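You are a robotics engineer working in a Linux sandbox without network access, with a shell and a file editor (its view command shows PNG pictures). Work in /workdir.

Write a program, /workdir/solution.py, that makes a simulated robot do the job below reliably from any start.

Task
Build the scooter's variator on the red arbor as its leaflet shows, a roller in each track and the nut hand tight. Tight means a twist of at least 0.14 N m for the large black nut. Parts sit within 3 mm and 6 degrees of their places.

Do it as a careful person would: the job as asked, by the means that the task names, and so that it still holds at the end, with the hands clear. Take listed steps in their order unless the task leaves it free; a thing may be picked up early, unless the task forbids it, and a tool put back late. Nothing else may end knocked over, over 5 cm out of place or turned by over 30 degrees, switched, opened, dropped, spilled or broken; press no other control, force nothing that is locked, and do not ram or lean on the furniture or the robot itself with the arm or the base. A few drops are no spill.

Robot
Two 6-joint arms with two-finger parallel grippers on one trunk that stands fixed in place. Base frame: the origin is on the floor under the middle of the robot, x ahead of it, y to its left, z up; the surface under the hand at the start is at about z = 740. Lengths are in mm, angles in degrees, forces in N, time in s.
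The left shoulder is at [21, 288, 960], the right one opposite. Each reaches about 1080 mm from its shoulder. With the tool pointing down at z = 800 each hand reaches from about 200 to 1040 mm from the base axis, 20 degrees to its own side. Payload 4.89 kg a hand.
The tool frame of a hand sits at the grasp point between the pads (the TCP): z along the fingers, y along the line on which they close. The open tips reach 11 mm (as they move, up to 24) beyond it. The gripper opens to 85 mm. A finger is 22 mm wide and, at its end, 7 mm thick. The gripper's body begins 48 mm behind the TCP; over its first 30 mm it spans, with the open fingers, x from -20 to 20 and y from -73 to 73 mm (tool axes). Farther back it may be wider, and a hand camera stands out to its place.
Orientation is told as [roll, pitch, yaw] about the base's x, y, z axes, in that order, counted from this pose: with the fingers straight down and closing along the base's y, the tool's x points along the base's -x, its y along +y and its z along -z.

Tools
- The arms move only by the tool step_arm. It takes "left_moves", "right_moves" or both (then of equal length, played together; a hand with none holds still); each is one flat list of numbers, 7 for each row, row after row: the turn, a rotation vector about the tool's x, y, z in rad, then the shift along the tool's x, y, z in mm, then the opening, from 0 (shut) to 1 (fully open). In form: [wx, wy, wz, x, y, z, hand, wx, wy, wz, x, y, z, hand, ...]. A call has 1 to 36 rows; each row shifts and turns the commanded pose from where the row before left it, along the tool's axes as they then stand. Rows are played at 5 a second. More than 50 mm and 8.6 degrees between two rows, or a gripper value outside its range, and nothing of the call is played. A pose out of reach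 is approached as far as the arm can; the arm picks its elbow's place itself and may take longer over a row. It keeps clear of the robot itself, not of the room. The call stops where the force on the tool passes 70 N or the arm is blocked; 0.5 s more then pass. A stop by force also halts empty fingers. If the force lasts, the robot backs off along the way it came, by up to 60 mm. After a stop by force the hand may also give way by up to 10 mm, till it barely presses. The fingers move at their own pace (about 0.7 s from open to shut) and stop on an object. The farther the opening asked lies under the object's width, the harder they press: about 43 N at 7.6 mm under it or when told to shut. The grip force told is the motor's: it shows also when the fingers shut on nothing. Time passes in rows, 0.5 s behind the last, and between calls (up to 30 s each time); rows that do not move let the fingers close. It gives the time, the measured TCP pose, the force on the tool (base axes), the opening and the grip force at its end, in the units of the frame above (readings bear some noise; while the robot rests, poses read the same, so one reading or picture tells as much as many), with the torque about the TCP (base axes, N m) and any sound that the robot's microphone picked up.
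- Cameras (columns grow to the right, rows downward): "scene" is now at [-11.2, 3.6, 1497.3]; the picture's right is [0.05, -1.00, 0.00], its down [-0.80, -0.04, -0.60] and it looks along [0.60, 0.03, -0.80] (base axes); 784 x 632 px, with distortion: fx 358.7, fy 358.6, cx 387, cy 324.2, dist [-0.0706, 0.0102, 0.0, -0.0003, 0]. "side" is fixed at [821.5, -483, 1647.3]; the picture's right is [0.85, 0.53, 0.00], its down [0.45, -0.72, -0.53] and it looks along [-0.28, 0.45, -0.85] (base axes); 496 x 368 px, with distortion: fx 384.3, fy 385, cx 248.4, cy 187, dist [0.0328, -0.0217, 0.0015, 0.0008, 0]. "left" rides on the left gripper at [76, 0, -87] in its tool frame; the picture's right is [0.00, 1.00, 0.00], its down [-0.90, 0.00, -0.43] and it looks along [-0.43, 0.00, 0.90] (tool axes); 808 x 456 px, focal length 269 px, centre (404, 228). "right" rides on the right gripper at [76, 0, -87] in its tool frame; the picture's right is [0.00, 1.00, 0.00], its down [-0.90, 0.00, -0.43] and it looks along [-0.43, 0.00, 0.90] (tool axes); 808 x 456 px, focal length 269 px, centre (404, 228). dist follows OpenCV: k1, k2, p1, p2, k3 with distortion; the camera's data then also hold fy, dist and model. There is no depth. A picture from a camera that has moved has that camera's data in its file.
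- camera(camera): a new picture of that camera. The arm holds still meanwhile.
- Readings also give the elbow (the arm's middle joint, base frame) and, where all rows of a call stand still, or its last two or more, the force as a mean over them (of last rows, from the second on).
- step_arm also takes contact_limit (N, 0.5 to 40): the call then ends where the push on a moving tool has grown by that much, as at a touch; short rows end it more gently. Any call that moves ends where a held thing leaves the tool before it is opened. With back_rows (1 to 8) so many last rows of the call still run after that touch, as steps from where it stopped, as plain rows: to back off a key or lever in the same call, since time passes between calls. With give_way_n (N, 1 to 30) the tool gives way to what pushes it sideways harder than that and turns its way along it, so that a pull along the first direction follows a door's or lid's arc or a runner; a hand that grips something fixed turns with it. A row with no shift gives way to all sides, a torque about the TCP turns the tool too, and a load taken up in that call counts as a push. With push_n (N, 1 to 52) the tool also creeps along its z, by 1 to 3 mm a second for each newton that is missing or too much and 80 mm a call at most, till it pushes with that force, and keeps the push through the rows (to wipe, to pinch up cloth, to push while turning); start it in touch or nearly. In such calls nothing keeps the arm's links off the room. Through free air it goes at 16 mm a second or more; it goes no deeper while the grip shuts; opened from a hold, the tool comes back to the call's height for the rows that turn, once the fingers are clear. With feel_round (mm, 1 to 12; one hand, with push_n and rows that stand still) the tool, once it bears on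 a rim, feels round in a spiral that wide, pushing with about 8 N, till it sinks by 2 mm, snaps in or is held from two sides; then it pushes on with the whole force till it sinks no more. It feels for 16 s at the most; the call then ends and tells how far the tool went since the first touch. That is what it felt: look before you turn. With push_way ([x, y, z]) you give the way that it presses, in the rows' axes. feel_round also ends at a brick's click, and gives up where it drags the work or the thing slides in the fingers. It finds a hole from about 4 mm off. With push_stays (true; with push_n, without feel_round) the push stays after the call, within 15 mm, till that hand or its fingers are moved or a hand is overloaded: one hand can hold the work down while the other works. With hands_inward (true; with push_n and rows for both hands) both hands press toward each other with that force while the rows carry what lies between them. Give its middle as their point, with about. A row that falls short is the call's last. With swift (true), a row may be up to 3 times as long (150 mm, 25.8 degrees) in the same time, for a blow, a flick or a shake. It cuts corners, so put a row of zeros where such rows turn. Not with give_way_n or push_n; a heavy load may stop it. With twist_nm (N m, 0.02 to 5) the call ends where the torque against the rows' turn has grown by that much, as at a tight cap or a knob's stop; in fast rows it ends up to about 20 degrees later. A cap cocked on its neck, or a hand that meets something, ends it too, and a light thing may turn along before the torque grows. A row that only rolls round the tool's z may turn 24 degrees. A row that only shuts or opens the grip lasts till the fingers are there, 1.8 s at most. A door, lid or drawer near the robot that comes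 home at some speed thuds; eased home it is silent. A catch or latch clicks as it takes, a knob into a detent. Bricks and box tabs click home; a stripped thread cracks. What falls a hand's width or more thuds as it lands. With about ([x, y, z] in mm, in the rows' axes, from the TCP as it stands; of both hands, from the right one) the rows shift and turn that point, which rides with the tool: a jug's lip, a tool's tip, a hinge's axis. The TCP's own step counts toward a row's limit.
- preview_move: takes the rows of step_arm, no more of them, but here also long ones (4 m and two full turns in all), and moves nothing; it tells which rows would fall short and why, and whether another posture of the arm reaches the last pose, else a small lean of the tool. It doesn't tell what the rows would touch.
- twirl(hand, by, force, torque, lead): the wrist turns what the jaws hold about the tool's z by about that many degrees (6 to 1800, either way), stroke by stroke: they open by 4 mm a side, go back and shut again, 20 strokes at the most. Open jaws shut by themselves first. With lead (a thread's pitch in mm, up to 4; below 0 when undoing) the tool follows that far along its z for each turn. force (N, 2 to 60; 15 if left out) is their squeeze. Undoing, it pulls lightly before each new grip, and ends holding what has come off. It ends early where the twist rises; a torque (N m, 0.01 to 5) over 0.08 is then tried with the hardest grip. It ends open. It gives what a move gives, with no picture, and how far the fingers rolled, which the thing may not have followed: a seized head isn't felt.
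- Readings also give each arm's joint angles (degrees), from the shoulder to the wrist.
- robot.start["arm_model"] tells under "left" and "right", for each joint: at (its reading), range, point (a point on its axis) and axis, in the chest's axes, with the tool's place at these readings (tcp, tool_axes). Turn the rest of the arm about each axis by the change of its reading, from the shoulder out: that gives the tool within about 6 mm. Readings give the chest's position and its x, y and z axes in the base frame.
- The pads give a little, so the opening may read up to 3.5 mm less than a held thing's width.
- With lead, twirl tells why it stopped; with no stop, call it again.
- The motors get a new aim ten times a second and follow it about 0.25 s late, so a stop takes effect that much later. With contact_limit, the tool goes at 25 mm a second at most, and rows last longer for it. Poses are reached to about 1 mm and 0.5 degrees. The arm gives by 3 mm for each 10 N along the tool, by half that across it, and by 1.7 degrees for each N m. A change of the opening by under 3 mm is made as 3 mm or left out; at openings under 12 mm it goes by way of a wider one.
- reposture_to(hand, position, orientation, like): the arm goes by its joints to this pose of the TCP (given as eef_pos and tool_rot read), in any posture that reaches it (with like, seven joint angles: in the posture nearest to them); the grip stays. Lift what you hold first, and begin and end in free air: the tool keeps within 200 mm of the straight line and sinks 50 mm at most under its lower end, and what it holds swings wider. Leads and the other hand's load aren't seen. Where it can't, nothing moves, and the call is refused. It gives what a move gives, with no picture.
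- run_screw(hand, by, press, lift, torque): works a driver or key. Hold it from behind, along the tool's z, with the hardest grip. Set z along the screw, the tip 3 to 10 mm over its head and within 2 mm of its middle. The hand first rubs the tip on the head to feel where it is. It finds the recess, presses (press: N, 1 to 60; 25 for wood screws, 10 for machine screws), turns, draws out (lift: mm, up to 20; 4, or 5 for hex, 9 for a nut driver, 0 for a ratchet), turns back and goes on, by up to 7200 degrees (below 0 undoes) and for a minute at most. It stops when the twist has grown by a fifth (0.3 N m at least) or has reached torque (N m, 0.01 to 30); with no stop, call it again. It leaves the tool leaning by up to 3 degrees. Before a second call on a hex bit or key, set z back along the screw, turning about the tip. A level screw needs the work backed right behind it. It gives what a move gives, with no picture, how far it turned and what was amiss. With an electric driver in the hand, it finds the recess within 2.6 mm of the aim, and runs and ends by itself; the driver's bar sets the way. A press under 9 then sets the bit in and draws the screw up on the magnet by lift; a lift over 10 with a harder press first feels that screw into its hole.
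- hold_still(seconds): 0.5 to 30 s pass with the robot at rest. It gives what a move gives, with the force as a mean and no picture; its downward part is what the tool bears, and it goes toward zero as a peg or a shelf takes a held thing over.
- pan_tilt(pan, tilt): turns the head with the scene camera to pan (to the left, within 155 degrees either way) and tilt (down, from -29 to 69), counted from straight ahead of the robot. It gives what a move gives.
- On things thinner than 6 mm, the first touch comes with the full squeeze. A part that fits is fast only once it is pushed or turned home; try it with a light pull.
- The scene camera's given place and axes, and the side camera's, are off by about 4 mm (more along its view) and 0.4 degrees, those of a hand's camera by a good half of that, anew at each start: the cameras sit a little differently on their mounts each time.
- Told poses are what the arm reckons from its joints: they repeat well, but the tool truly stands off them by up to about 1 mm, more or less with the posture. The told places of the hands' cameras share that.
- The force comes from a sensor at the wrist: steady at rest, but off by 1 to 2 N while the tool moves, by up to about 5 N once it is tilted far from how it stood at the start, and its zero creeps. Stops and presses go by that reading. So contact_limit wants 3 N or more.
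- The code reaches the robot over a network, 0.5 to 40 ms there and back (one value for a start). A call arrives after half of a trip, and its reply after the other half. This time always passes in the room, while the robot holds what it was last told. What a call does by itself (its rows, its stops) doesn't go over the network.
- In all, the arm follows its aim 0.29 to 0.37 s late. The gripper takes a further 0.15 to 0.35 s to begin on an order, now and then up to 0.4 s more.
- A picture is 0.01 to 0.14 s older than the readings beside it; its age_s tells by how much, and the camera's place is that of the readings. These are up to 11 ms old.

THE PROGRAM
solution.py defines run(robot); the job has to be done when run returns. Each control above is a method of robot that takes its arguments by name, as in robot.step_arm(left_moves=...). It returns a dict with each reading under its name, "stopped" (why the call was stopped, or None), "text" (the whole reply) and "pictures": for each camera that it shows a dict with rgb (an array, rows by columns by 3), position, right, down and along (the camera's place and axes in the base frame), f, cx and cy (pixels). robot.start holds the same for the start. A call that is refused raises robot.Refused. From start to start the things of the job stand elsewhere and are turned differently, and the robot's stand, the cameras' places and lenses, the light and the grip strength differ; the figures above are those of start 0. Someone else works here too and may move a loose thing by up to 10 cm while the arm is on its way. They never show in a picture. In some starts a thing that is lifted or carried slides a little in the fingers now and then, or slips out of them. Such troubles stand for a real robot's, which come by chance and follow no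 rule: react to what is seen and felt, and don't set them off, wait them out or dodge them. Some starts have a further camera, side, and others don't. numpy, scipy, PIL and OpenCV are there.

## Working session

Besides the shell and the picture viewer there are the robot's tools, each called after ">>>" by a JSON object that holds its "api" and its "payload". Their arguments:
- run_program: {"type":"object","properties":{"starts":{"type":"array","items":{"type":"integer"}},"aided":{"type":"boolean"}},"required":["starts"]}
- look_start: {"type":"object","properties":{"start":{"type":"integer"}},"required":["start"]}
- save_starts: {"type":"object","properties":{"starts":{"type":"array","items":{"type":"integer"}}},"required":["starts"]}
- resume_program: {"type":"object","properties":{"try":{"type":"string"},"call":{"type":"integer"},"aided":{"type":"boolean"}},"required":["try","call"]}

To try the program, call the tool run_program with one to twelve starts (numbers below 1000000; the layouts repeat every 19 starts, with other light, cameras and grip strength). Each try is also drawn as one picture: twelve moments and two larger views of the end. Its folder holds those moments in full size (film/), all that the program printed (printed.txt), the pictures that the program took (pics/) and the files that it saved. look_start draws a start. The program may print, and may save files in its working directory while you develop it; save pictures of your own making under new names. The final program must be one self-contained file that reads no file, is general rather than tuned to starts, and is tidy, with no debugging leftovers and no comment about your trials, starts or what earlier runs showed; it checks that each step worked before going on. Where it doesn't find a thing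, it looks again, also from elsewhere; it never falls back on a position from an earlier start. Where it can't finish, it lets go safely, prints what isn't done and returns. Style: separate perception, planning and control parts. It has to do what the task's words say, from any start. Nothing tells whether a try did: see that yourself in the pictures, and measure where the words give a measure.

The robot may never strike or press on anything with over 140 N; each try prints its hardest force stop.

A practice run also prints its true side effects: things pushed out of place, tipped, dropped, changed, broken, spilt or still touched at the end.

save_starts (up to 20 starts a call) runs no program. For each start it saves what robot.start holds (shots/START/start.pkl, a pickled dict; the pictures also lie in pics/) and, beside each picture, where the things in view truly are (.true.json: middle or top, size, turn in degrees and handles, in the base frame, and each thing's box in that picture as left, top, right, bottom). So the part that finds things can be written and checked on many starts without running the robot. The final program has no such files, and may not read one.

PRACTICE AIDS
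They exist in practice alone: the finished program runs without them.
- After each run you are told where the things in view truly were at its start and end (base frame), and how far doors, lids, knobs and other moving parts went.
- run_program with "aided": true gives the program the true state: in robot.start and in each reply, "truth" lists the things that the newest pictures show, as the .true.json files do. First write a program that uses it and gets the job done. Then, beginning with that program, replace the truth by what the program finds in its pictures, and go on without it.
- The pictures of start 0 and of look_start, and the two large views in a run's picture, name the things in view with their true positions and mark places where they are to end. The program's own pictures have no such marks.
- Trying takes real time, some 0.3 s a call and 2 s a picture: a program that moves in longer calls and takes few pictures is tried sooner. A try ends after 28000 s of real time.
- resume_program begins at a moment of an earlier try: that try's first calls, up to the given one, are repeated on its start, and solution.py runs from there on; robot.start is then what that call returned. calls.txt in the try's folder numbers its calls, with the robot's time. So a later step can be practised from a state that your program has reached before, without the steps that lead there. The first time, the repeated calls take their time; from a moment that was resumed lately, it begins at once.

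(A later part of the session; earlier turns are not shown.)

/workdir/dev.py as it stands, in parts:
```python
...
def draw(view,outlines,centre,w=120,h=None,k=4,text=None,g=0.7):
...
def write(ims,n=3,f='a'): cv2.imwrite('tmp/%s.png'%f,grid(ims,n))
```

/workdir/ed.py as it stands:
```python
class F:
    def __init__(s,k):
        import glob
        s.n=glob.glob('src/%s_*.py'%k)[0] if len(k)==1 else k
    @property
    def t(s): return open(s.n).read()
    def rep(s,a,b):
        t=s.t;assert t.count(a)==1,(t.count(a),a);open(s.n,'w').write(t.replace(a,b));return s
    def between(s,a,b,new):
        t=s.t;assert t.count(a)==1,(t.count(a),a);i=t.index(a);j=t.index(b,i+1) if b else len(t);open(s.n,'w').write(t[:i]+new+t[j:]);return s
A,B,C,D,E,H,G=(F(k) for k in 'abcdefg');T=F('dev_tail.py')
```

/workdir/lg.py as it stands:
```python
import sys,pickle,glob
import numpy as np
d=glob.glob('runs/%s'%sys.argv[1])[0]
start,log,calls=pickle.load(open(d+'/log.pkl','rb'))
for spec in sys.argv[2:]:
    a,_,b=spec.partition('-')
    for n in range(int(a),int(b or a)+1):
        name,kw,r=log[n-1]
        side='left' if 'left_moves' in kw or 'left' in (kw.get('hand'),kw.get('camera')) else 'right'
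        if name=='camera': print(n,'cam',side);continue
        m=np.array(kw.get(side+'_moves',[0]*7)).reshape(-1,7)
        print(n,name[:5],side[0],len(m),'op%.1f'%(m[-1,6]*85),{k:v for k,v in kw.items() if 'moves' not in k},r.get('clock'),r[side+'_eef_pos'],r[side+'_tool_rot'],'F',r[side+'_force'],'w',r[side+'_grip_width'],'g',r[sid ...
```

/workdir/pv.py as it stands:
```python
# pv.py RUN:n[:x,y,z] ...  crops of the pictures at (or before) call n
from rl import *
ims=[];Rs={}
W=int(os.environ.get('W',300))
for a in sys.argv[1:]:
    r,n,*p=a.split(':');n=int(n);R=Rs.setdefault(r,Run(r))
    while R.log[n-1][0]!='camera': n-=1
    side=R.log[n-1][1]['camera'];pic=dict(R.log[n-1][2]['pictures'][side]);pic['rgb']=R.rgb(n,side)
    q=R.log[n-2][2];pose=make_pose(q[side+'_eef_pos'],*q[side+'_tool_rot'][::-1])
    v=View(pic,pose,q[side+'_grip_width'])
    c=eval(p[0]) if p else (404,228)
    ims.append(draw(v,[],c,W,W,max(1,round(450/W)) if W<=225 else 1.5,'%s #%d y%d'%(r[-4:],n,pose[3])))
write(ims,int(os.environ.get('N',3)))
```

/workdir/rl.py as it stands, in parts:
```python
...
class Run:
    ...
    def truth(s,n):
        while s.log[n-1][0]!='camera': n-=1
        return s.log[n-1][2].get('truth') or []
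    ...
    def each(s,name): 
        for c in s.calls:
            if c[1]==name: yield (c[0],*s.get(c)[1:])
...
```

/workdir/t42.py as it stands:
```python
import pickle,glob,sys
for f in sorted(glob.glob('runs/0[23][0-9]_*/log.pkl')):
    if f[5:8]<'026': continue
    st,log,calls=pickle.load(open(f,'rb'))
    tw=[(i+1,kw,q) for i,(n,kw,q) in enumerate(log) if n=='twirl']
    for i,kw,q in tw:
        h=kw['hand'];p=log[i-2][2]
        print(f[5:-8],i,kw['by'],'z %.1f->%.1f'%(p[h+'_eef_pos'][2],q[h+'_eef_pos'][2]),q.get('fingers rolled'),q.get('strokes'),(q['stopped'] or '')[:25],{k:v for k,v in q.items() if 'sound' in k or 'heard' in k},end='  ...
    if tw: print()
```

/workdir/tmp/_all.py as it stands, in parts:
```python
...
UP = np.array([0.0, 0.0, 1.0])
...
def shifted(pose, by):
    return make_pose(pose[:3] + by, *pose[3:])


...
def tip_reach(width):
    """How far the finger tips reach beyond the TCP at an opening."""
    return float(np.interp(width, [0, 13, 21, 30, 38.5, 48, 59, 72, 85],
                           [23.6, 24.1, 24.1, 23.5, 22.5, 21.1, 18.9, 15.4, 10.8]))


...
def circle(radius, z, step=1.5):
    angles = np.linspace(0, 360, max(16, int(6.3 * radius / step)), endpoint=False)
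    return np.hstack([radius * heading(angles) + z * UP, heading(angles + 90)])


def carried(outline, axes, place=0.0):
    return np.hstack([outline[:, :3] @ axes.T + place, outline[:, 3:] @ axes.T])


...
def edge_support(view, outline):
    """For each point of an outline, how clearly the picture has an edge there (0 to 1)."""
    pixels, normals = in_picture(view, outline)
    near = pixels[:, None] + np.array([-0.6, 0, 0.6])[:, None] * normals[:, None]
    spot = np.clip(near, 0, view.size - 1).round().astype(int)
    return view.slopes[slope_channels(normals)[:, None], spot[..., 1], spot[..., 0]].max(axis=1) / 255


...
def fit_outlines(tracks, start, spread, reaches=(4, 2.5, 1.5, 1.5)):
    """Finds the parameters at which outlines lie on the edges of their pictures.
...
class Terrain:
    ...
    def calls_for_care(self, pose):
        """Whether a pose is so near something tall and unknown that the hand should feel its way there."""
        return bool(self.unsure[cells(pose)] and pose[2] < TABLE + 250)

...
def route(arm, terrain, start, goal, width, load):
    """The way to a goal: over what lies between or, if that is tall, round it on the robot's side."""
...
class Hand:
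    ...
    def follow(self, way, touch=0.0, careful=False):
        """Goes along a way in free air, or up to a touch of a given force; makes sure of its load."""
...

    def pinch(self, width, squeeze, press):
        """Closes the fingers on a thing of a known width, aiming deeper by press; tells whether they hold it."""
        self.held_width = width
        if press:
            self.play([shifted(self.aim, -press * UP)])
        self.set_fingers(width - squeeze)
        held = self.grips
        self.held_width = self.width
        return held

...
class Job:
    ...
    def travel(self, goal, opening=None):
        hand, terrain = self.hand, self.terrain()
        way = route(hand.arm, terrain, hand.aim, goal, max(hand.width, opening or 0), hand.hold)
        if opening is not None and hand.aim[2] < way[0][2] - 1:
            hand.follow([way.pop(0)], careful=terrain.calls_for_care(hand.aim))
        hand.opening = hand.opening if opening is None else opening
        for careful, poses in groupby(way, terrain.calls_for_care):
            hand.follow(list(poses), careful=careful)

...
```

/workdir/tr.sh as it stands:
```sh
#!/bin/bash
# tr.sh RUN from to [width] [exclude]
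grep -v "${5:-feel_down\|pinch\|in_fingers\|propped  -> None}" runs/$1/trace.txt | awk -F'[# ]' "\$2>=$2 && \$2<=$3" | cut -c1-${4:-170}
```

```bash
cd /workdir && cat > tmp/e.py <<'E'
from ed import *
G.rep('''        hand, terrain = self.hand, self.terrain()
        way = route(hand.arm, terrain, hand.aim, goal, max(hand.width, opening or 0), hand.hold)
        if opening is not None and hand.aim[2] < way[0][2] - 1:
            hand.follow([way.pop(0)], careful=terrain.calls_for_care(hand.aim))
        hand.opening = hand.opening if opening is None else opening
''','''        """Takes the working hand to a pose; its fingers narrow before it sets out, or widen once it has risen."""
        hand, terrain = self.hand, self.terrain()
        if opening and opening < hand.opening - 3:
            hand.narrow(opening)
        way = route(hand.arm, terrain, hand.aim, goal, opening or hand.width, hand.hold)
        if opening and opening > hand.opening and hand.aim[2] < way[0][2] - 1:
            hand.follow([way.pop(0)], careful=terrain.calls_for_care(hand.aim))
        hand.opening = opening or hand.opening
''')
H.rep('''    def pinch(self, width''','''    def narrow(self, opening):
        """Narrows the empty fingers, rising by as much as their tips come down."""
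        self.opening = opening
        self.follow([shifted(self.aim, max(tip_reach(opening) - tip_reach(self.width), 0) * UP)] * 2)

    def pinch(self, width''')
E
PYTHONPATH=. python3 tmp/e.py; cat src/c_shapes.py
```

```text
# =============================================================================
# Perception: the shapes of the parts
# =============================================================================

@dataclass
class Piece:
    """A body: its sharp edges, its round walls (radius, foot, top) and a test for being inside."""
    edges: np.ndarray
    walls: list
    holds: object


def section(*polygons):
    """A test for lying within a plane figure; further polygons are holes in the first."""
    cell, low = 0.2, np.min(polygons[0], axis=0) - 1.0
    cells = [np.round((np.array(p) - low) / cell).astype(np.int32) for p in polygons]
    grid = np.zeros(cells[0].max(axis=0)[::-1] + 6, np.uint8)
    cv2.fillPoly(grid, cells, 1)
    grid = cv2.erode(grid, np.ones((3, 3), np.uint8)).astype(bool)

    def holds(a, b):
        return grid[np.clip((b - low[1]) / cell + 0.5, 0, grid.shape[0] - 1).astype(int),
                    np.clip((a - low[0]) / cell + 0.5, 0, grid.shape[1] - 1).astype(int)]
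    return holds


def lathe(profile, rims=None, step=1.5):
    """A turned body from its profile of (radius, height); rims are the corners that show."""
    inside = section(profile)
    walls = [(a[0], a[1], b[1]) for a, b in zip(profile, profile[1:]) if a[0] == b[0] and b[1] > a[1] + 4]
    edges = np.vstack([circle(r, z, step) for r, z in rims or profile])
    return Piece(edges, walls, lambda x, y, z: inside(np.hypot(x, y), z))


def prism(corners, foot, top, bore=None, upright_edges=True, step=1.5):
    corners = np.array(corners, float)
    edges = [loop(corners, z, step) for z in (foot, top)]
    if upright_edges:
        edges += [line([*c, foot], [*c, top], step) for c in corners]
    holes = []
    if bore:
        edges += [circle(bore, z, step) for z in (foot, top)]
        holes = [circle(bore, 0)[:, :2]]
    inside = section(corners, *holes)
    return Piece(np.vstack(edges), [], lambda x, y, z: inside(x, y) & (z > foot + 0.2) & (z < top - 0.2))


def unmarked(piece):
    """A body whose edges are too faint to go by."""
    return replace(piece, edges=piece.edges[:0])


def markings(edges, angles=(0,)):
    """Edges without a body, repeated round the axis."""
    return Piece(np.vstack([carried(np.vstack(edges), turn("z", a)) for a in angles]), [], None)


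@dataclass(frozen=True)
class Rest:
    """A way to lie on a level surface: the axes, the middle's height and the period of the yaw."""
    axes: np.ndarray
    height: float
    period: float


class Shape:
    """A kind of part.  Its pieces stand on z = 0; its own frame lies at half its height.

    The first of its rests is the one in which it is mounted.
    """

    def __init__(self, name, radius, height, period, *pieces, rests=None):
        self.name, self.radius, self.height, self.round = name, radius, height, period == 0
        self.pieces = pieces
        self.edges = carried(np.vstack([p.edges for p in pieces]), np.eye(3), -UP * height / 2)
        self.hull = np.vstack([circle(radius * k / 3, z * height / 2, 14)[:, :3] for k in (0.3, 1, 2, 3) for z in (-1, 1)])
        self.rests = rests or [Rest(np.eye(3), height / 2, period)]

    def holds(self, points):
        x, y, z = np.moveaxis(points + UP * self.height / 2, -1, 0)
        return np.any([p.holds(x, y, z) for p in self.pieces if p.holds], axis=0)

    def hides(self, points, eye):
        """Which points this shape hides from an eye, all in its own frame."""
        rays = unit(eye - points)
        nearest = -(points * rays).sum(axis=1)
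        span = np.hypot(self.radius, self.height / 2)
        begin = np.maximum(nearest - span, 0.6)
        steps = begin[:, None] + np.linspace(0, 1, 40) ** 1.5 * np.maximum(nearest + span - begin, 0)[:, None]
        return self.holds(points[:, None] + steps[..., None] * rays[:, None]).any(axis=1)

    def outline_from(self, eye):
        """The edges and contours that an eye in the shape's frame sees."""
        lines = [self.edges]
        for radius, foot, top in (w for p in self.pieces for w in p.walls):
            if np.hypot(*eye[:2]) > 1.5 * radius:
                spread = np.degrees(np.arccos(radius / np.hypot(*eye[:2])))
                for side in (-1, 1):
                    at = radius * heading(bearing(eye) + side * spread) - UP * self.height / 2
                    lines.append(line(at + foot * UP, at + top * UP))
        outline = np.vstack(lines)
        end_on = np.abs((unit(eye - outline[:, :3]) * outline[:, 3:]).sum(axis=1)) > 0.95
        return outline[~end_on & ~self.hides(outline[:, :3], eye)]


def ring(name, radius, bore, height):
    return Shape(name, radius, height, 0, lathe([(bore, 0), (radius, 0), (radius, height), (bore, height)]))


def round_about(radii_and_angles, angles):
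    return np.array([r * heading(a + b)[:2] for a in angles for r, b in radii_and_angles])


def oblong(x, y):
    return np.array([(x, y), (-x, y), (-x, -y), (x, -y)], float)


def u_form(back, half_width):
    return [(-back, -half_width), (7, -half_width), (7, -2.2), (-0.4, -2.2),
            (-0.4, 2.2), (7, 2.2), (7, half_width), (-back, half_width)]


RIBS = (0, 120, 240)
TRACKS = (30, 90, 150, 210, 270, 330)
BEDS = [(x, y, 0) for x in (-95.5, -45.5) for y in (-70, 0, 70)]
PEGS = [(82.3, 75, 18.5), (82.3, -28.5, 18.5)]
BOARD_EDGES = loop(oblong(123.5, 109.5), 10, step=6)
NOTCH = [(50.7, -7.7), (38.4, -10.2), (38.4, 10.2), (50.7, 7.7)]

ARBOR = Shape(
    "arbor", 95, 142.3, 90,
    prism(oblong(66.7, 66.7), 0, 10, upright_edges=False, step=6),
    lathe([(0, 10), (18.5, 10), (18.5, 35.4), (7, 35.4), (7, 122), (6, 122), (6, 141.3), (5, 142.3), (0, 142.3)],
          rims=[(18.5, 35.4)], step=3),
    markings([circle(5, 142.3, 0.7)]),
    *[unmarked(prism(circle(6, 0)[:, :2] + bolt, 10, 14)) for bolt in oblong(57, 57)])
BOARD = Shape(
    "roller board", 166, 25, 360,
    prism(oblong(123.5, 109.5), 0, 10, upright_edges=False, step=6),
    *[unmarked(prism(oblong(1.5, 100) + [rail, 0], 9, 11.5)) for rail in (-104, -87, -54, -37)],
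    *[unmarked(prism(circle(r, 0)[:, :2] + peg[:2], 9, top)) for peg in PEGS for r, top in ((9, peg[2]), (5.5, 25))])
FACE = Shape(
    "pulley face", 56, 33.6, 0,
    lathe([(7.4, 0), (50, 0), (50, 10), (56, 10), (56, 13), (15, 27), (15, 33.6), (7.4, 33.6)],
          rims=[(56, 13), (15, 33.6), (7.4, 33.6)], step=2.5))
CUP = Shape(
    "roller cup", 56, 40, 120,
    lathe([(12.1, 0), (18, 0), (56, 11), (56, 29), (52.5, 29), (52.5, 15), (18, 7), (18, 26), (12.1, 26)],
          rims=[(56, 29), (52.5, 29), (18, 26), (12.1, 26)], step=4),
    markings([line([24, y, 18], [48, y, 23.2], 4) for y in (-9.9, -8.1, 8.1, 9.9)], TRACKS),
    markings([line([r, y, 26], [r, y, 39], 1.5) for r, y in ((43.6, 1.4), (43.6, -1.4), (50, 1.4), (50, -1.4))]
             + [line([43.8, y, 39.5], [49.8, y, 39.5], 1) for y in (-1.3, 1.3)], RIBS))
PLATE = Shape(
    "ramp plate", 51, 11.6, 120,
    prism(round_about(NOTCH + [(50.7, a) for a in np.linspace(7.7, 112.3, 24)[1:-1]], RIBS), 0, 2.5,
          upright_edges=False),
    lathe([(7.65, 2.5), (13, 2.5), (13, 11.6), (7.65, 11.6)], rims=[(13, 11.6), (7.65, 11.6)]))
GEAR = Shape(
    "starter gear", 28, 10, 360 / 22,
    prism(round_about([(24.6, -5.3), (27.9, -3.1), (27.9, 3.1), (24.6, 5.3)], np.arange(22) * 360 / 22),
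          0, 10, bore=7.5, upright_edges=False))
SHIM = ring("copper shim", 15.3, 8.2, 2)
WASHER = ring("gold washer", 13.3, 6.8, 3)
SLEEVE = Shape(
    "drive sleeve", 11.7, 30, 0,
    lathe([(7.9, 0), (10.7, 0), (11.7, 1), (11.7, 29), (10.7, 30), (7.9, 30)],
          rims=[(7.9, 0), (11.4, 0.3), (11.4, 29.7), (7.9, 30)]),
    rests=[Rest(np.eye(3), 15, 0), Rest(turn("x", 90), 11.4, 180)])
ROLLER = Shape(
    "roller", 9, 14, 0,
    lathe([(3, 0), (7.7, 0), (8.7, 1), (8.7, 13), (7.7, 14), (3, 14)],
          rims=[(6.1, 0), (8.35, 0.3), (8.35, 13.7), (6.1, 14)]),
    rests=[Rest(turn("x", 90), 9, 180), Rest(np.eye(3), 7, 0)])
NUT = Shape(
    "nut", 11, 12, 60, prism(round_about([(11, 0)], range(0, 360, 60)), 0, 12, bore=5.8),
    rests=[Rest(np.eye(3), 6, 60), Rest(turn("x", 90), 9.5, 180)])
SLIDE = Shape(
    "slide piece", 12, 17.5, 360, prism(u_form(7, 9.5), 7.8, 17.5), prism(u_form(4.3, 6.1), 1, 7.8),
    rests=[Rest(turn(axis, angle), height, 360) for axis, angle, height in (
        ("x", 0, 8.75), ("x", 180, 8.75), ("x", 90, 9.5), ("x", -90, 9.5), ("y", 90, 7), ("y", -98, 7.5))])
ONE_WAY_UP = (FACE, CUP, PLATE, SLIDE)
RIMS = {  # how parts look at any yaw
    CUP: Shape("", CUP.radius, CUP.height, 0, CUP.pieces[0]),
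    PLATE: Shape("", PLATE.radius, PLATE.height, 0, markings([circle(50.7, 1.5, 3)]), PLATE.pieces[1]),
    GEAR: ring("", 26.5, 7.5, GEAR.height)}


@dataclass(eq=False)
class Thing:
    """A shape at a place (its middle).

    support is the share of its outline that the pictures bear out; evidence weighs
    that by the outline's length, so that different shapes can be compared.
    """
    shape: Shape
    place: np.ndarray
    axes: np.ndarray = field(default_factory=lambda: np.eye(3))
    support: float = 0.0
    evidence: float = 0.0

    @property
    def yaw(self):
        return bearing(self.axes[:, 0]) if abs(self.axes[2, 0]) < 0.7 else bearing(self.axes[:, 1]) - 90

    @property
    def lean(self):
        """How far its axis stands off the attitude in which it is mounted."""
        return abs(slant(self.plain().axes[:, 2]) - slant(self.shape.rests[0].axes[:, 2]))

    @cached_property
    def edges(self):
        return self.shape.edges[:, :3] @ self.axes.T + self.place

    @property
    def foot(self):
        """The height of its lowest point."""
        return min(self.edges[:, 2].min(), self.point(0, 0, 0)[2])

    @cached_property
    def relief(self):
        """A map of the height of its top, zero beside it."""
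        relief = np.zeros(MAP_SIZE, np.float32)
        near = np.linalg.norm(MAP - self.place[:2], axis=-1) < self.shape.radius + 10
        places, tops = MAP[near], relief[near]
        for z in np.arange(self.place[2] + self.shape.height / 2 + 10, self.foot, -0.5):
            inside = self.shape.holds(self.local(np.column_stack([places, np.full(len(places), z)])))
            tops[inside] = np.maximum(tops[inside], z + 0.4)
        relief[near] = tops
        np.maximum.at(relief, cells(self.edges), self.edges[:, 2])
        return relief

    def local(self, points):
        return (points - self.place) @ self.axes

    def point(self, x, y, z):
        """A point of the thing, its height counted from the thing's foot."""
        return self.place + self.axes @ [x, y, z - self.shape.height / 2]

    def seen_from(self, pose):
        """The thing in the frame of a tool at this pose."""
        axes = tool_axes(pose)
        return replace(self, place=(self.place - pose[:3]) @ axes, axes=axes.T @ self.axes)

    def carried_to(self, pose):
        """A thing given in the tool frame, with the tool at this pose."""
        axes = tool_axes(pose)
        return replace(self, place=pose[:3] + axes @ self.place, axes=axes @ self.axes)

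    def plain(self):
        """The same thing, with its axes rid of turns that leave its shape as it is."""
        axes = self.axes @ turn("x", 180) if self.axes[2, 2] < 0 and self.shape not in ONE_WAY_UP else self.axes
        if self.shape.round:
            axes = turn("ZX", bearing(axes[:, 2]) + 90, slant(axes[:, 2]))
        return replace(self, axes=axes)

    def settled(self):
        """The thing turned into the nearest attitude in which it rests on a level surface."""
        ups = [sign * self.plain().axes @ rest.axes[2] for rest in self.shape.rests for sign in (1, -1)]
        up = min(ups, key=slant)
        return self.moved(np.array([0, 0, 0, *unit(np.cross(up, UP)) * slant(up)]))

    def on_table(self):
        """The thing as it lies flat on the table."""
        return replace(self.settled(), place=np.array([*self.place[:2], TABLE + self.shape.height / 2]))

    def outline(self, view, covers=()):
        """What a view sees of the thing, in the thing's frame."""
        own = self.shape.outline_from(self.local(view.place))
        points = own[:, :3] @ self.axes.T + self.place
        seen = view.shows(view.pixels(points), points)
        for other in covers:
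            seen &= ~other.shape.hides(other.local(points), other.local(view.place))
        return own[seen]

    def moved(self, by, frame=np.eye(3)):
        """The thing shifted and turned about its middle by a vector of six, in a frame's axes."""
        spin = Rotation.from_rotvec(frame @ by[3:], degrees=True).as_matrix()
        return replace(self, place=self.place + frame @ by[:3], axes=spin @ self.axes)


def rated(thing, views, covers=()):
    """The thing with the share of its outline that the views bear out."""
    values = np.concatenate([edge_support(v, carried(thing.outline(v, covers), thing.axes, thing.place))
                             for v in views])
    fair_sight = len(views) * len(thing.shape.edges) / 4 if covers else 20
    return replace(thing, support=float(values.sum() / max(len(values), fair_sight)),
                   evidence=float((values - 0.33).sum()))


def explained(thing, views, covers):
    """The share of the pictures' edges on and close round a thing that lie on its outline or on a known one."""
    on_outline, total = 0.0, 1.0
    for view in views:
        points = [t.outline(view)[:, :3] @ t.axes.T + t.place for t in (thing, *covers)]
        gaps = []
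        for pixels in (view.pixels(points[0]), view.pixels(np.vstack(points))):
            marks = np.ones(view.hidden.shape, np.uint8)
            marks[tuple(np.clip(pixels, 0, view.size - 1).round().astype(int).T[::-1])] = 0
            gaps.append(cv2.distanceTransform(marks, cv2.DIST_L2, 5))
        region = (view.shadow([thing.edges]) | (gaps[0] < 6)) & ~view.hidden
        edges = np.maximum(view.slopes[:, region].max(axis=0) - 100.0, 0)
        on_outline += edges[gaps[0][region] < 2.1].sum()
        total += edges[(gaps[0][region] < 2.1) | (gaps[1][region] > 2.1)].sum()
    return on_outline / total


def shown_through(thing, others, views):
    """How well the pictures bear out those edges of other things which this one would hide."""
    values = [np.zeros(1)]
    for view, other in product(views, others):
        outline = carried(other.outline(view, [o for o in others if o is not other]), other.axes, other.place)
        hidden = thing.shape.hides(thing.local(outline[:, :3]), thing.local(view.place))
        values.append(edge_support(view, outline[hidden]))
    return float(np.concatenate(values).mean())


def refined(thing, views, spread, frame=np.eye(3), covers=(), reaches=(3, 2, 1.5, 1.5)):
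    """Fits a thing to the views; spread is how far it may shift and turn, in a frame's axes."""
    def placed(outline):
        def at(q):
            now = thing.moved(q, frame)
            return carried(outline, now.axes, now.place)
        return at

    def tracks(p):
        return [(v, placed(thing.moved(p, frame).outline(v, covers))) for v in views]

    best = fit_outlines(tracks, np.zeros(6), np.maximum(spread, 1e-3), reaches)
    return rated(thing.moved(best, frame), views, covers)


def best_shift(thing, views, shifts, covers=()):
    """The thing at that one of the shifts where its outline meets the most edges."""
    total, count = np.zeros(len(shifts)), 0
    for view in views:
        outline = carried(thing.outline(view, covers), thing.axes, thing.place)
        outline = outline[::max(1, len(outline) // 70)]
        if len(outline):
            total += view.edges_met(outline, shifts)
            count += len(outline)
    return replace(thing, place=thing.place + shifts[total.argmax()], support=total.max() / max(count, 25))


def shift_grid(radius, step, heights=(0,)):
    ticks = np.arange(-np.ceil(radius / step), np.ceil(radius / step) + 1) * step
    return np.array([(x, y, z) for x, y, z in product(ticks, ticks, heights) if np.hypot(x, y) <= radius + step / 2])


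def sought(thing, views, shifts, turns, spread, frame=np.eye(3), covers=(), keep=1):
    """The best fit among shifts and turns (rotation vectors) of a thing, in a frame's axes."""
    tries = [best_shift(thing.moved(np.array([0, 0, 0, *t]), frame), views, shifts @ frame.T, covers) for t in turns]
    tries.sort(key=lambda t: -t.support)
    return max((refined(t, views, spread, frame, covers, reaches=(2, 1.5, 1.5)) for t in tries[:keep]),
               key=lambda t: t.evidence)


def leanings(most, step):
    """Directions and angles by which something may lean, spread evenly."""
    return [(way, tilt) for tilt in np.arange(0, most + 1, step)
            for way in np.linspace(0, 360, max(1, round(330 / step * np.sin(np.radians(tilt)))), endpoint=False)]


def tumbled(thing, views, radius, lean, spin, covers):
    """The best fit of a thing that may be shifted any way, lean and be spun round its axis, within limits."""
    turns = [(way, tilt, twist - way) for way, tilt in leanings(lean, 15) for twist in spins(spin, step=18)[:, 2]]
    turns = Rotation.from_euler("ZXZ", turns, degrees=True).as_rotvec(degrees=True)
    shifts = shift_grid(radius, 1.2, np.arange(-radius, radius + 1, 1.8))
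    shifts = shifts[np.linalg.norm(shifts, axis=1) < radius + 1]
    return sought(thing, views, shifts, turns, [2, 2, 2, 8, 8, 0 if thing.shape.round else 8], thing.axes, covers, keep=8)


def askew(shape, views, feet, covers):
    """The best fit of a disc or ring that leans any way, with its lowest side as high as one of the feet under it."""
    middle = feet.mean(axis=0)
    tries = [best_shift(Thing(RIMS.get(shape, shape), middle + UP * (shape.height / 2 + shape.radius * tilt / 80),
                              turn("ZX", way, tilt)), views, feet - middle)
             for way, tilt in leanings(42, 7 if shape.radius > 20 else 14)]
    tries.sort(key=lambda t: -t.support)
    rim = max((refined(t, views, [3, 3, 3, 4, 4, 0], t.axes, covers) for t in tries[:8]), key=lambda t: t.evidence)
    return sought(replace(rim, shape=shape), views, np.zeros((1, 3)), spins(shape.rests[0].period / 2, step=2),
                  [1, 1, 1, 2, 2, 0 if shape.round else 3], rim.axes, covers, keep=4)


def spins(span, axis=UP, step=1.5):
    return np.arange(-int(span / step), int(span / step) + 1)[:, None] * step * np.array(axis)


def hue_of(thing, views, percentile):
    """How much bluer than the table the top of a thing is."""
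    points = np.column_stack([MAP[thing.relief > 0], thing.relief[thing.relief > 0]])
    hues = []
    for view in views:
        pixels = view.pixels(points)
        hues += list(view.colours(pixels[:, None], view.hues)[view.shows(pixels, points), 0])
    return float(np.percentile(hues, percentile)) if hues else 0.0


def best_of(fits, least_support):
    return max((t for t in fits if t.support > least_support), key=lambda t: t.evidence, default=None)


def located(shape, views, near, level, radius, rests=None, covers=(), keep=4):
    """The best fit of a shape that rests on a level, within a radius of a place."""
    step = 1.6 / max(v.scale(np.array([near[0], near[1], level])) for v in views)
    shifts = shift_grid(radius, step)
    guesses = []
    for rest in rests or shape.rests:
        count = max(1, round(rest.period / min(12, np.degrees(2 * step / shape.radius))))
        tries = [best_shift(Thing(shape, np.array([near[0], near[1], level + rest.height]),
                                  turn("z", k * rest.period / count) @ rest.axes), views, shifts, covers)
                 for k in range(count)]
        guesses += [t for k, t in enumerate(tries)
                    if t.support >= max(tries[k - 1].support, tries[(k + 1) % count].support)]
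    guesses.sort(key=lambda t: -t.support)
    fits = [refined(t, views, [2, 2, 0.7, 0.3, 0.3, 6], covers=covers) for t in guesses[:keep]]
    return max(fits, key=lambda t: t.evidence)


# =============================================================================
# Perception: how a hand camera sits on its mount
# =============================================================================

def pad_outline(view):
    """The contours of the finger pads, in the base frame."""
    inner, outer, tip = view.width / 2 + 0.17, view.width / 2 + 6.5, tip_reach(view.width)
    lines = []
    for s in (-1, 1):
        lines += [line([11, s * (inner + 1), tip - 3], [11, s * (outer - 1), tip - 3], 0.5),
                  line([11, s * outer, tip - 5], [11, s * outer, tip - 13]),
                  line([6, s * inner, tip + 0.7], [-6, s * inner, tip + 0.7]),
                  line([-11, s * inner, tip - 6], [-11, s * inner, tip - 34], 2)]
    return carried(np.vstack(lines), tool_axes(view.pose), view.pose[:3])


def mount_tracks(views, arbor=None):
    """Tracks for fit_outlines: six parameters of the mount, then six of the arbor."""
    def placed(view, outline, on_arbor):
        def at(q):
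            view.remount(q[:6])
            return carried(outline, arbor.moved(q[6:]).axes, arbor.place + q[6:9]) if on_arbor else outline
        return at

    def tracks(p):
        for view in views:
            view.remount(p[:6])
        return ([(v, placed(v, pad_outline(v), False)) for v in views]
                + [(v, placed(v, arbor.moved(p[6:]).outline(v), True)) for v in views if arbor])
    return tracks


def mount_from_pads(views):
    """A first correction of a hand camera, from where its own open fingers show."""
    ticks = np.arange(-9, 9.1, 0.75)
    shifts = np.array(list(product(ticks, ticks, np.arange(-10, 10.1, 1.0))))
    total = np.zeros(len(shifts))
    for view in views:
        view.remount(np.zeros(6))
        total += view.edges_met(pad_outline(view), -shifts @ view.axes.T)
    start = [*shifts[total.argmax()], 0, 0, 0]
    mount = fit_outlines(mount_tracks(views), start, [3, 3, 3, 0.03, 0.03, 0.03], (3, 2, 1.5))
    for view in views:
        view.remount(mount)
    return mount


def mount_and_arbor(views, mount, arbor):
    """Fits the camera's mount and the arbor together, to views from several sides."""
    best = fit_outlines(mount_tracks(views, arbor), [*mount, 0, 0, 0, 0, 0, 0],
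                        [1, 1, 1, 0.3, 0.3, 0.3, 3, 3, 2, 0.3, 0.3, 3], (3, 2, 1.5, 1.5))
    for view in views:
        view.remount(best[:6])
    arbor = rated(arbor.moved(best[6:]), views)
    tip = arbor.point(0, 0, ARBOR.height)
    return best[:6], replace(arbor, place=tip - UP * ARBOR.height / 2, axes=turn("z", wrap(arbor.yaw, 90)))
```

```bash
cd /workdir && cat sl2.py | head -30; python3 sl2.py $(ls runs | grep -E "^0(2[23478]|3[456])_") 2>&1 | cut -c1-170
```

```text
# real slips: where, and where the thing came to lie
import sys,glob,pickle,re,numpy as np,collections
cnt=collections.Counter();sl=collections.Counter();rows=[]
for d in sorted(sum((glob.glob('runs/%s*'%a) for a in sys.argv[1:]),[])):
    try: start,log,*_=pickle.load(open(d+'/log.pkl','rb'))
    except Exception: continue
    T=open(d+'/trace.txt').read()
    m=re.search(r'<arbor \[(.*?)\]',T)
    if not m: continue
    arb=np.array(eval(m.group(1)))
    for k in re.findall(r'in_fingers  -> <(\w+)',T): cnt[k]+=1
    for m in re.finditer(r'#(\d+) SETBACK (?:the|a) (.*?) has (slipped|slid).*',T):
        n=int(m.group(1))
        if re.search(r'#(%d|%d) DROP'%(n-1,n-2),T): continue
        f=re.findall(r'#(\d+)   in_fingers  -> <(\w+) \[(.*?)\].*? w([\d.]+)',T[:m.start()])
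        if not f: continue
        n0,name,p0,w=f[-1];p0=np.array(eval(p0));sl[name]+=1
        kw,r=log[n-1][1:];side='left' if 'left_moves' in kw or kw.get('camera')=='left' else 'right'
        p=np.array([l[2] for l in log[:n] if l[0]!='camera'][-1][side+'_eef_pos'])
        before=[l[2].get('truth') for l in log[:n] if l[0]=='camera'][-1] or []
        seen={}
        for l in [l for l in log[n:] if l[0]=='camera'][:16]:
            for t in l[2].get('truth') or []:
                if name in t['name'] and (name not in('roller','piece') or 'cup' not in t['name'] and not any(b['name']==t['name'] and np.linalg.norm(np.array(b['centre'])-t['centre'])<4 and np.linalg.norm(b['centre']-p0)>4 for b in before)): seen.setdefault(tuple(np.round(np.array(t['centre'])/9)),t)
        ts=sorted(seen.values(),key=lambda t:np.linalg.norm(t['centre']-p))[:1]
        rows.append('%-7s%s #%d+%d %s w%s hand went %.0f z%.0f '%(name,d[5:],int(n0),n-int(n0),m.group(3),w,np.hypot(*(p-p0)[:2]),p[2])+str(['from pick %.0f r%.0f z%d t%d'%(np.hypot(*(t['centre']-p0)[:2]),np.hypot(*(t['centre']-arb)[:2]),t['centre'][2],t['tilt']) for t in ts]))
print('\n'.join(sorted(rows)));print({k:'%d/%d'%(sl[k],v) for k,v in cnt.items()})
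cup    024_start15 #431+2 slipped w36.0 hand went 1 z806 ['from pick 10 r344 z760 t0']
cup    024_start15 #489+3 slipped w36.0 hand went 65 z842 ['from pick 5 r339 z760 t0']
cup    035_start119 #312+2 slipped w36.0 hand went 0 z805 ['from pick 2 r324 z760 t0']
face   022_start0 #211+2 slipped w30.7 hand went 1 z811 ['from pick 1 r182 z757 t0']
face   022_start1 #186+2 slipped w30.8 hand went 1 z811 ['from pick 0 r189 z757 t0']
face   023_start11 #187+3 slipped w28.8 hand went 23 z894 ['from pick 6 r183 z757 t0']
face   024_start15 #258+3 slipped w28.7 hand went 10 z877 ['from pick 1 r185 z757 t0']
face   027_start105 #172+3 slipped w29.2 hand went 125 z940 ['from pick 124 r184 z763 t7']
face   027_start105 #271+3 slipped w29.6 hand went 185 z939 ['from pick 88 r151 z757 t0']
face   027_start105 #366+3 slipped w28.4 hand went 147 z942 []
face   027_start109 #173+2 slipped w28.9 hand went 1 z812 ['from pick 6 r161 z757 t0']
face   034_start103 #209+3 slipped w29.2 hand went 182 z942 []
face   035_start124 #166+3 slipped w28.3 hand went 50 z949 ['from pick 15 r138 z757 t0']
nut    024_start14 #934+3 slipped w18.9 hand went 28 z854 []
nut    027_start102 #826+2 slipped w18.7 hand went 0 z787 []
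nut    027_start108 #941+2 slipped w18.7 hand went 0 z787 []
nut    028_start110 #749+3 slipped w18.6 hand went 99 z858 []
nut    035_start128 #918+4 slid w18.8 hand went 164 z917 []
piece  035_start119 #635+3 slipped w18.7 hand went 0 z840 ['from pick 2 r154 z749 t0']
piece  036_start130 #697+4 slipped w18.6 hand went 69 z883 ['from pick 45 r130 z749 t90']
piece  036_start130 #825+3 slipped w19.4 hand went 92 z904 ['from pick 53 r112 z749 t0']
piece  036_start132 #605+3 slipped w19.1 hand went 33 z849 ['from pick 27 r136 z749 t0']
plate  028_start110 #544+8 slipped w24.7 hand went 225 z895 ['from pick 224 r1 z847 t0']
plate  036_start128 #741+4 slipped w24.9 hand went 170 z924 ['from pick 169 r110 z758 t8']
plate  036_start130 #508+3 slipped w24.7 hand went 39 z888 ['from pick 7 r169 z746 t0']
plate  036_start135 #523+3 slipped w25.0 hand went 0 z808 ['from pick 0 r172 z746 t0']
roller 023_start5 #354+4 slid w14.0 hand went 140 z881 ['from pick 142 r30 z831 t90']
roller 023_start5 #513+4 slid w14.0 hand went 312 z879 ['from pick 364 r198 z749 t90']
roller 023_start5 #551+4 slid w14.0 hand went 315 z880 ['from pick 342 r198 z749 t90']
roller 024_start15 #758+3 slipped w13.9 hand went 210 z907 ['from pick 201 r91 z747 t180']
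roller 024_start16 #456+3 slipped w14.0 hand went 235 z908 ['from pick 361 r312 z749 t90']
roller 027_start100 #567+3 slipped w14.0 hand went 76 z865 ['from pick 39 r279 z757 t180']
roller 027_start103 #616+2 slid w14.0 hand went 1 z803 ['from pick 126 r162 z749 t90']
roller 027_start103 #723+3 slipped w14.0 hand went 119 z853 ['from pick 58 r215 z758 t11']
roller 027_start108 #554+3 slipped w14.1 hand went 58 z840 []
roller 028_start114 #341+2 slipped w14.0 hand went 0 z803 ['from pick 7 r179 z760 t81']
roller 028_start114 #405+3 slipped w14.0 hand went 70 z870 ['from pick 260 r32 z856 t90']
roller 028_start116 #339+3 slipped w14.0 hand went 47 z856 []
roller 036_start128 #499+3 slipped w13.9 hand went 153 z889 ['from pick 210 r32 z856 t89']
shim   028_start111 #308+2 slipped w28.0 hand went 1 z791 ['from pick 9 r224 z751 t180']
shim   035_start128 #329+2 slipped w28.7 hand went 0 z799 ['from pick 0 r204 z760 t0']
sleeve 024_start14 #314+3 slipped w22.0 hand went 66 z842 ['from pick 26 r310 z751 t90']
sleeve 027_start100 #188+3 slipped w24.1 hand went 163 z813 ['from pick 161 r154 z755 t0']
sleeve 027_start103 #372+3 slipped w22.0 hand went 135 z846 ['from pick 74 r326 z751 t90']
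sleeve 027_start103 #459+3 slipped w22.4 hand went 41 z841 ['from pick 57 r344 z751 t90']
sleeve 028_start105 #321+3 slipped w22.0 hand went 228 z882 ['from pick 252 r166 z751 t90']
washer 035_start122 #904+2 slipped w25.1 hand went 0 z799 ['from pick 1 r246 z760 t0']
{'piece': '4/337', 'nut': '5/71', 'face': '10/76', 'shim': '2/73', 'sleeve': '5/87', 'cup': '3/59', 'roller': '13/354', 'plate': '4/55', 'gear': '0/50', 'washer': '1/51'}
```

```bash
cd /workdir; ./tr.sh 034_start103 205 420 170 | head -30; python3 - <<'E'
from rl import *
R=Run('034_start103')
for n in range(212,330):
    if R.log[n-1][0]=='camera':
        t=[t for t in R.truth(n) if 'face' in t['name']]
        if t: print(n,t[0]['centre'],t[0]['tilt'],R.log[n-2][2][R.log[n-1][1]['camera']+'_eef_pos'])
E
```

```text
#211   STOP stopped in row 12 (left hand): the held thing left the tool; the commanded pose is now the measured one
#212 SETBACK a part has slipped out of the fingers
#222   caught_on_post  -> None 
#229   read_stack  -> [] []
#244   read_stack  -> [] []
#244   stray_on_stack  -> None 
#244 survey_table []
#285   fallen_part [face] -> <face [668.0, 183.7, 765.9] y32.7 l13.2 s0.22> 
#293   examine [[658.8, 255.9, 756.8]] -> <face [657.6, 256.4, 767.0] y-2.5 l2.3 s0.56> 
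#293 pick [{l [657.0, 255.1, 801.7, -3.6, -0.8] w30/44 c0.0 f0}]
#302 SETBACK the fingers did not get hold of the pulley face
#309   examine [[657.6, 256.4, 767.0]] -> <face [657.7, 256.8, 767.6] y-41.6 l2.2 s0.60> 
#309 pick [{l [657.0, 255.6, 802.3, -21.3, -0.4] w30/44 c0.0 f0}]
#318 SETBACK the fingers did not get hold of the pulley face
#325   examine [[657.7, 256.8, 767.6]] -> <face [657.9, 256.5, 767.5] y-49.3 l1.3 s0.61> 
#325 pick [{l [657.6, 255.8, 802.3, 21.1, -0.8] w30/44 c0.0 f0}]
#334 SETBACK the fingers did not get hold of the pulley face
#341   examine [[657.9, 256.5, 767.5]] -> <face [657.8, 256.8, 767.5] y-18.9 l1.4 s0.60> 
#341 pick [{l [657.4, 256.1, 802.2, -38.5, 0.2] w30/44 c0.1 f0}]
#350 SETBACK the fingers did not get hold of the pulley face
#357   examine [[657.8, 256.8, 767.5]] -> <face [657.9, 257.1, 767.4] y-10.5 l0.9 s0.59> 
#357 pick [{l [657.4, 256.7, 802.1, 39.8, -0.9] w30/44 c0.1 f0}]
#366 SETBACK the fingers did not get hold of the pulley face
#373   examine [[657.9, 257.1, 767.4]] -> <face [657.9, 257.1, 767.6] y-50.2 l0.9 s0.58> 
#373 pick [{l [657.6, 256.6, 802.3, -54.6, 0.3] w30/44 c0.2 f0}]
#384 SETBACK the fingers did not get hold of the pulley face
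#391   examine [[657.9, 257.1, 767.6]] -> <face [657.7, 257.1, 767.5] y-16.6 l0.5 s0.59> 
#391 pick [{l [657.5, 256.9, 802.3, 59.7, -0.5] w30/44 c0.2 f0}]
#400 SETBACK the fingers did not get hold of the pulley face
#407   examine [[657.7, 257.1, 767.5]] -> <face [657.7, 257.2, 767.5] y-50.3 l0.8 s0.60> 
```

```bash
cd /workdir && W=330 python3 pv.py 034_start103:289:657,256,770 034_start103:293:657,256,770 034_start103:297:657,256,770 && cp tmp/a.png tmp/b.png; python3 lg.py 034_start103 208-213 | cut -c1-200; python3 lg.py 034_start103 294-302 | cut -c1-200; sed -n 260,400p src/d_survey.py
```

```text
208 step_ l 1 op19.5 {} 352.9 [556.7, 225.7, 790.6] [-0.3, -0.2, -10.8] F [0.6, -0.5, 0.5] w 29.2 g 42.7  
209 cam left
210 step_ l 2 op19.5 {} 354.1 [556.6, 225.8, 810.7] [-0.3, -0.2, -10.8] F [-0.5, -0.5, -2.0] w 29.2 g 42.7  
211 step_ l 12 op19.5 {} 357.0 [644.0, 65.8, 942.6] [-0.1, -0.3, -15.8] F [-0.4, -0.2, 0.7] w 19.2 g 0.1 stopped in row 12 (left hand): the held thing left the tool; the commanded pose is now the 
212 step_ l 3 op19.5 {} 358.3 [643.9, 65.9, 942.5] [-0.2, -0.3, -15.7] F [-0.5, -0.4, 0.8] w 19.2 g 0.1  
213 step_ l 1 op19.5 {} 359.2 [643.8, 65.9, 953.3] [-0.2, -0.4, -15.7] F [-0.2, -0.6, 0.2] w 19.2 g 0.1  
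294 step_ l 1 op85.0 {} 500.6 [658.4, 231.4, 821.8] [0.1, 24.8, -90.0] F [-0.8, 1.4, -1.0] w 84.8 g 0.1  
295 step_ l 17 op43.5 {} 504.8 [656.3, 255.8, 844.0] [1.9, -0.8, -3.5] F [-0.7, -0.4, 0.1] w 44.0 g 0.0  
296 step_ l 1 op43.5 {} 505.7 [656.2, 255.7, 844.0] [1.9, -0.8, -3.5] F [-0.6, 0.4, -0.3] w 44.0 g 0.1  
297 cam left
298 step_ l 1 op43.5 {} 506.7 [657.0, 256.0, 844.0] [1.9, -0.8, -3.5] F [-1.1, 0.1, -0.7] w 44.0 g 0.1  
299 step_ l 14 op43.5 {'contact_limit': 4.5} 510.2 [657.1, 255.8, 802.1] [1.9, -0.8, -3.5] F [-0.6, -0.3, -0.1] w 44.0 g 0.1  
300 step_ l 3 op19.5 {} 511.9 [657.1, 255.8, 802.1] [1.9, -0.8, -3.5] F [-0.8, -0.5, -0.4] w 20.0 g 0.1  
301 step_ l 3 op43.5 {} 513.6 [657.1, 255.8, 802.1] [1.9, -0.8, -3.5] F [-0.4, 0.1, -0.2] w 44.0 g 0.0  
302 step_ l 3 op43.5 {} 514.9 [657.2, 255.8, 841.4] [1.9, -0.8, -3.5] F [-0.3, 0.2, -0.5] w 44.0 g 0.0  
    margins = {steady: 0.0, slid: 0.12}
    if thing.shape is PLATE:
        margins[sought(thing, [view], shift_grid(0.6, 0.6), spins(24), [0.5, 0.5, 0.3, 0.1, 0.1, 3], frame)] = 0.04
    at_first = {t: rated(t.seen_from(view.pose).carried_to(first_view.pose), [first_view]).support for t in margins}
    return max(margins, key=lambda t: t.support - margins[t] - max(at_first[t] - at_first[steady], 0))


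def is_on_stack(thing, stack, views):
    """Whether a fit is a part indeed, rather than the edges of what lies under it."""
    others = [other for other in stack.things if other.shape is not thing.shape]
    return (thing.support > 0.42 and has_its_hue(thing, views)
            and (thing.shape in (ROLLER, SHIM) or thing.support > shown_through(thing, others, views) + 0.05))


def read_stack(stack, shape, views, side):
    """Notes which seats of a kind of part are taken; gives the parts that are at a seat but not in it."""
    arbor = stack.arbors[side]
    if shape in (ROLLER, SLIDE):
        carrier = CUP if shape is ROLLER else PLATE
        stack.parts[carrier] = [sought(stack.parts[carrier][0], views, shift_grid(2.5, 0.5), spins(60),
                                       [0.7, 0.7, 0.3, 0.2, 0.2, 3], covers=[arbor, *stack.parts[shape]], keep=6)]
    stack.parts[shape], astray = [], []
    for seat in stack.seats(shape, side):
        if shape is ROLLER:
            along = np.outer(np.arange(-4, 10, 0.6), heading(seat.yaw) + 0.3 * UP)
            thing = sought(seat, views, (along[:, None] + shift_grid(1.2, 0.6)).reshape(-1, 3), spins(6, step=3),
                           [1.5, 1.5, 1.5, 2, 0, 3], turn("z", seat.yaw), [arbor, *stack.parts[CUP]])
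        elif shape is SLIDE:
            thing = sought(seat, views, shift_grid(3.6, 0.6), spins(4, step=4), [1.5, 1.5, 1.5, 3, 3, 3],
                           covers=[arbor, *stack.parts[PLATE]])
        else:
            heights = np.arange(-2, ARBOR.height - LEAFLET[shape].foot + 2, 0.7)
            turns = spins(shape.rests[0].period / 2, step=2)
            thing = sought(seat, views, shift_grid(1.2, 0.6, heights), turns, [1, 1, 1, 2, 2, 3], covers=[arbor], keep=6)
        if is_on_stack(thing, stack, views):
            seated = abs(thing.place[2] - seat.place[2]) < 2.5 and thing.lean < 8
            (stack.parts[shape] if seated else astray).append(thing)
    return astray


def caught_on_post(stack, shape, views):
    """A large part that hangs on the arbor's post short of its seat, or None."""
    seat = stack.seats(shape, "left")[0]
    feet = seat.point(0, 0, 0) + shift_grid(12, 1.5, np.arange(-12, ARBOR.height - LEAFLET[shape].foot + 3, 3))
    thing = askew(shape, views, feet, [stack.arbor])
    return thing if thing.place[2] > seat.place[2] + 6 and is_on_stack(thing, stack, views) else None


def bluest_point(points, views):
    """That one of the points which lies deepest within blue patches, in all views but one."""
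    shares = []
    for view in views:
        blue = ndimage.binary_fill_holes(cv2.GaussianBlur(view.hues, (0, 0), 1) > 0.75).astype(np.float32)
        shares.append(ndimage.map_coordinates(cv2.GaussianBlur(blue, (0, 0), 7), view.pixels(points).T[::-1], order=1))
    return points[np.sort(shares, axis=0)[1:].sum(axis=0).argmax()]


def stray_on_stack(stack, shape, views, side):
    """A small part that has fallen on the stack and lies anywhere on it, or None."""
    base = stack.arbors[side].point(0, 0, 0)
    covers = [thing for thing in stack.things if thing.shape not in (FACE, SHIM, SLEEVE)]
    levels = [thing.foot + top for flat, top in ((PLATE, 2.5), (GEAR, 10)) for thing in stack.parts[flat]]
    fits = [recognised([shape], views, base, levels, covers, radius=46)] if levels else []
    if shape is ROLLER:
        points = base + shift_grid(50, 2, np.arange(90, 116, 2))
        for roller in stack.parts[ROLLER]:
            points = points[np.linalg.norm(points - roller.place, axis=1) > 15]
        fits = [tumbled(Thing(ROLLER, bluest_point(points, views)), views, 7, 90, 0, covers)]
    elif shape in (SHIM, GEAR, WASHER):
        heights = np.arange(45, 72, 2.5) if shape is SHIM else np.arange(102, 116, 2.5)
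        fits.append(askew(shape, views, base + shift_grid(50, 1.3, heights), covers))
    elif shape is SLIDE:
        fits += [tumbled(replace(seat, place=seat.place + 7 * UP), views, 10, 60, 36, covers)
                 for seat in stack.free_seats(SLIDE, side)]
    return best_of([t for t in fits if t and is_on_stack(t, stack, views) and not stack.has(t)], 0.44)
```

View /workdir/tmp/b.png

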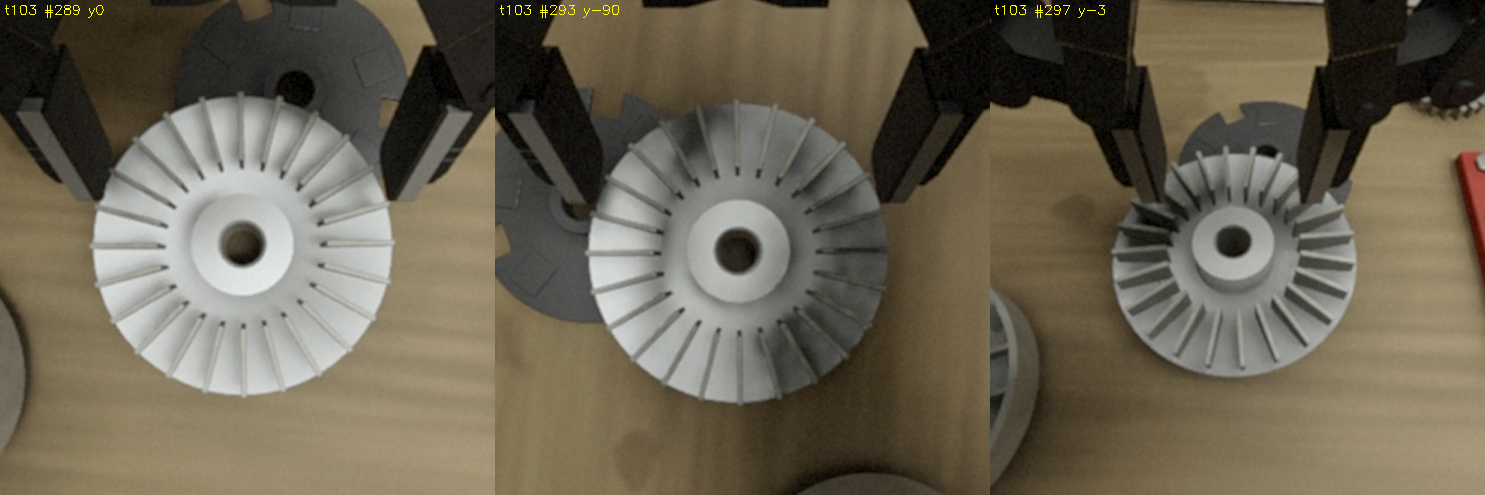

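```bash
cd /workdir && cat > t44.py <<'E'
from rl import *
R=Run('034_start103')
views=[]
for n,a,k,r in R.each('recognised'):
    if 290<n<330: views+=a[1]
views=list({v.n:v for v in views}.values())
print([v.n for v in views])
def circ(r0,z0):
    best=None
    for z in z0:
      for r in r0:
        at=lambda q:carried(circle(r,0,2)*[ (r+q[3])/r,(r+q[3])/r,1,1,1,1],np.eye(3),np.array([657.7,256.8,z])+q[:3])
        p=fit_outlines(lambda p:[(v,at) for v in views],np.zeros(4),[2,2,2,2],(3,2,1.5,1.5))
        s=np.mean(np.concatenate([edge_support(v,at(p)) for v in views]))
        if best is None or s>best[0]: best=(s,p+[657.7,256.8,z,r],at(p))
    print(round(best[0],2),best[1].round(1));return best[2]
o=[circ([17,18,19],[768,771,774]),circ([7,8.5],[768,771,774]),circ([56],[761,764]),circ([18],[756,759,762])]
o+=[carried(circle(r,0,2),np.eye(3),np.array([657.7,256.8,z])) for r,z in((28,773.6),(53,773.6))]
write([draw(v,o,[657.7,256.8,770],240,240,3) for v in views[:2]],2)
E
python3 t44.py
```

```text
[289, 293, 305, 309, 321, 325]
0.75 [658.2 257.3 768.4  18.6]
0.82 [658.1 257.1 768.1   8.4]
0.72 [658.3 257.4 757.9  58.2]
0.74 [658.3 257.3 765.6  19. ]
```

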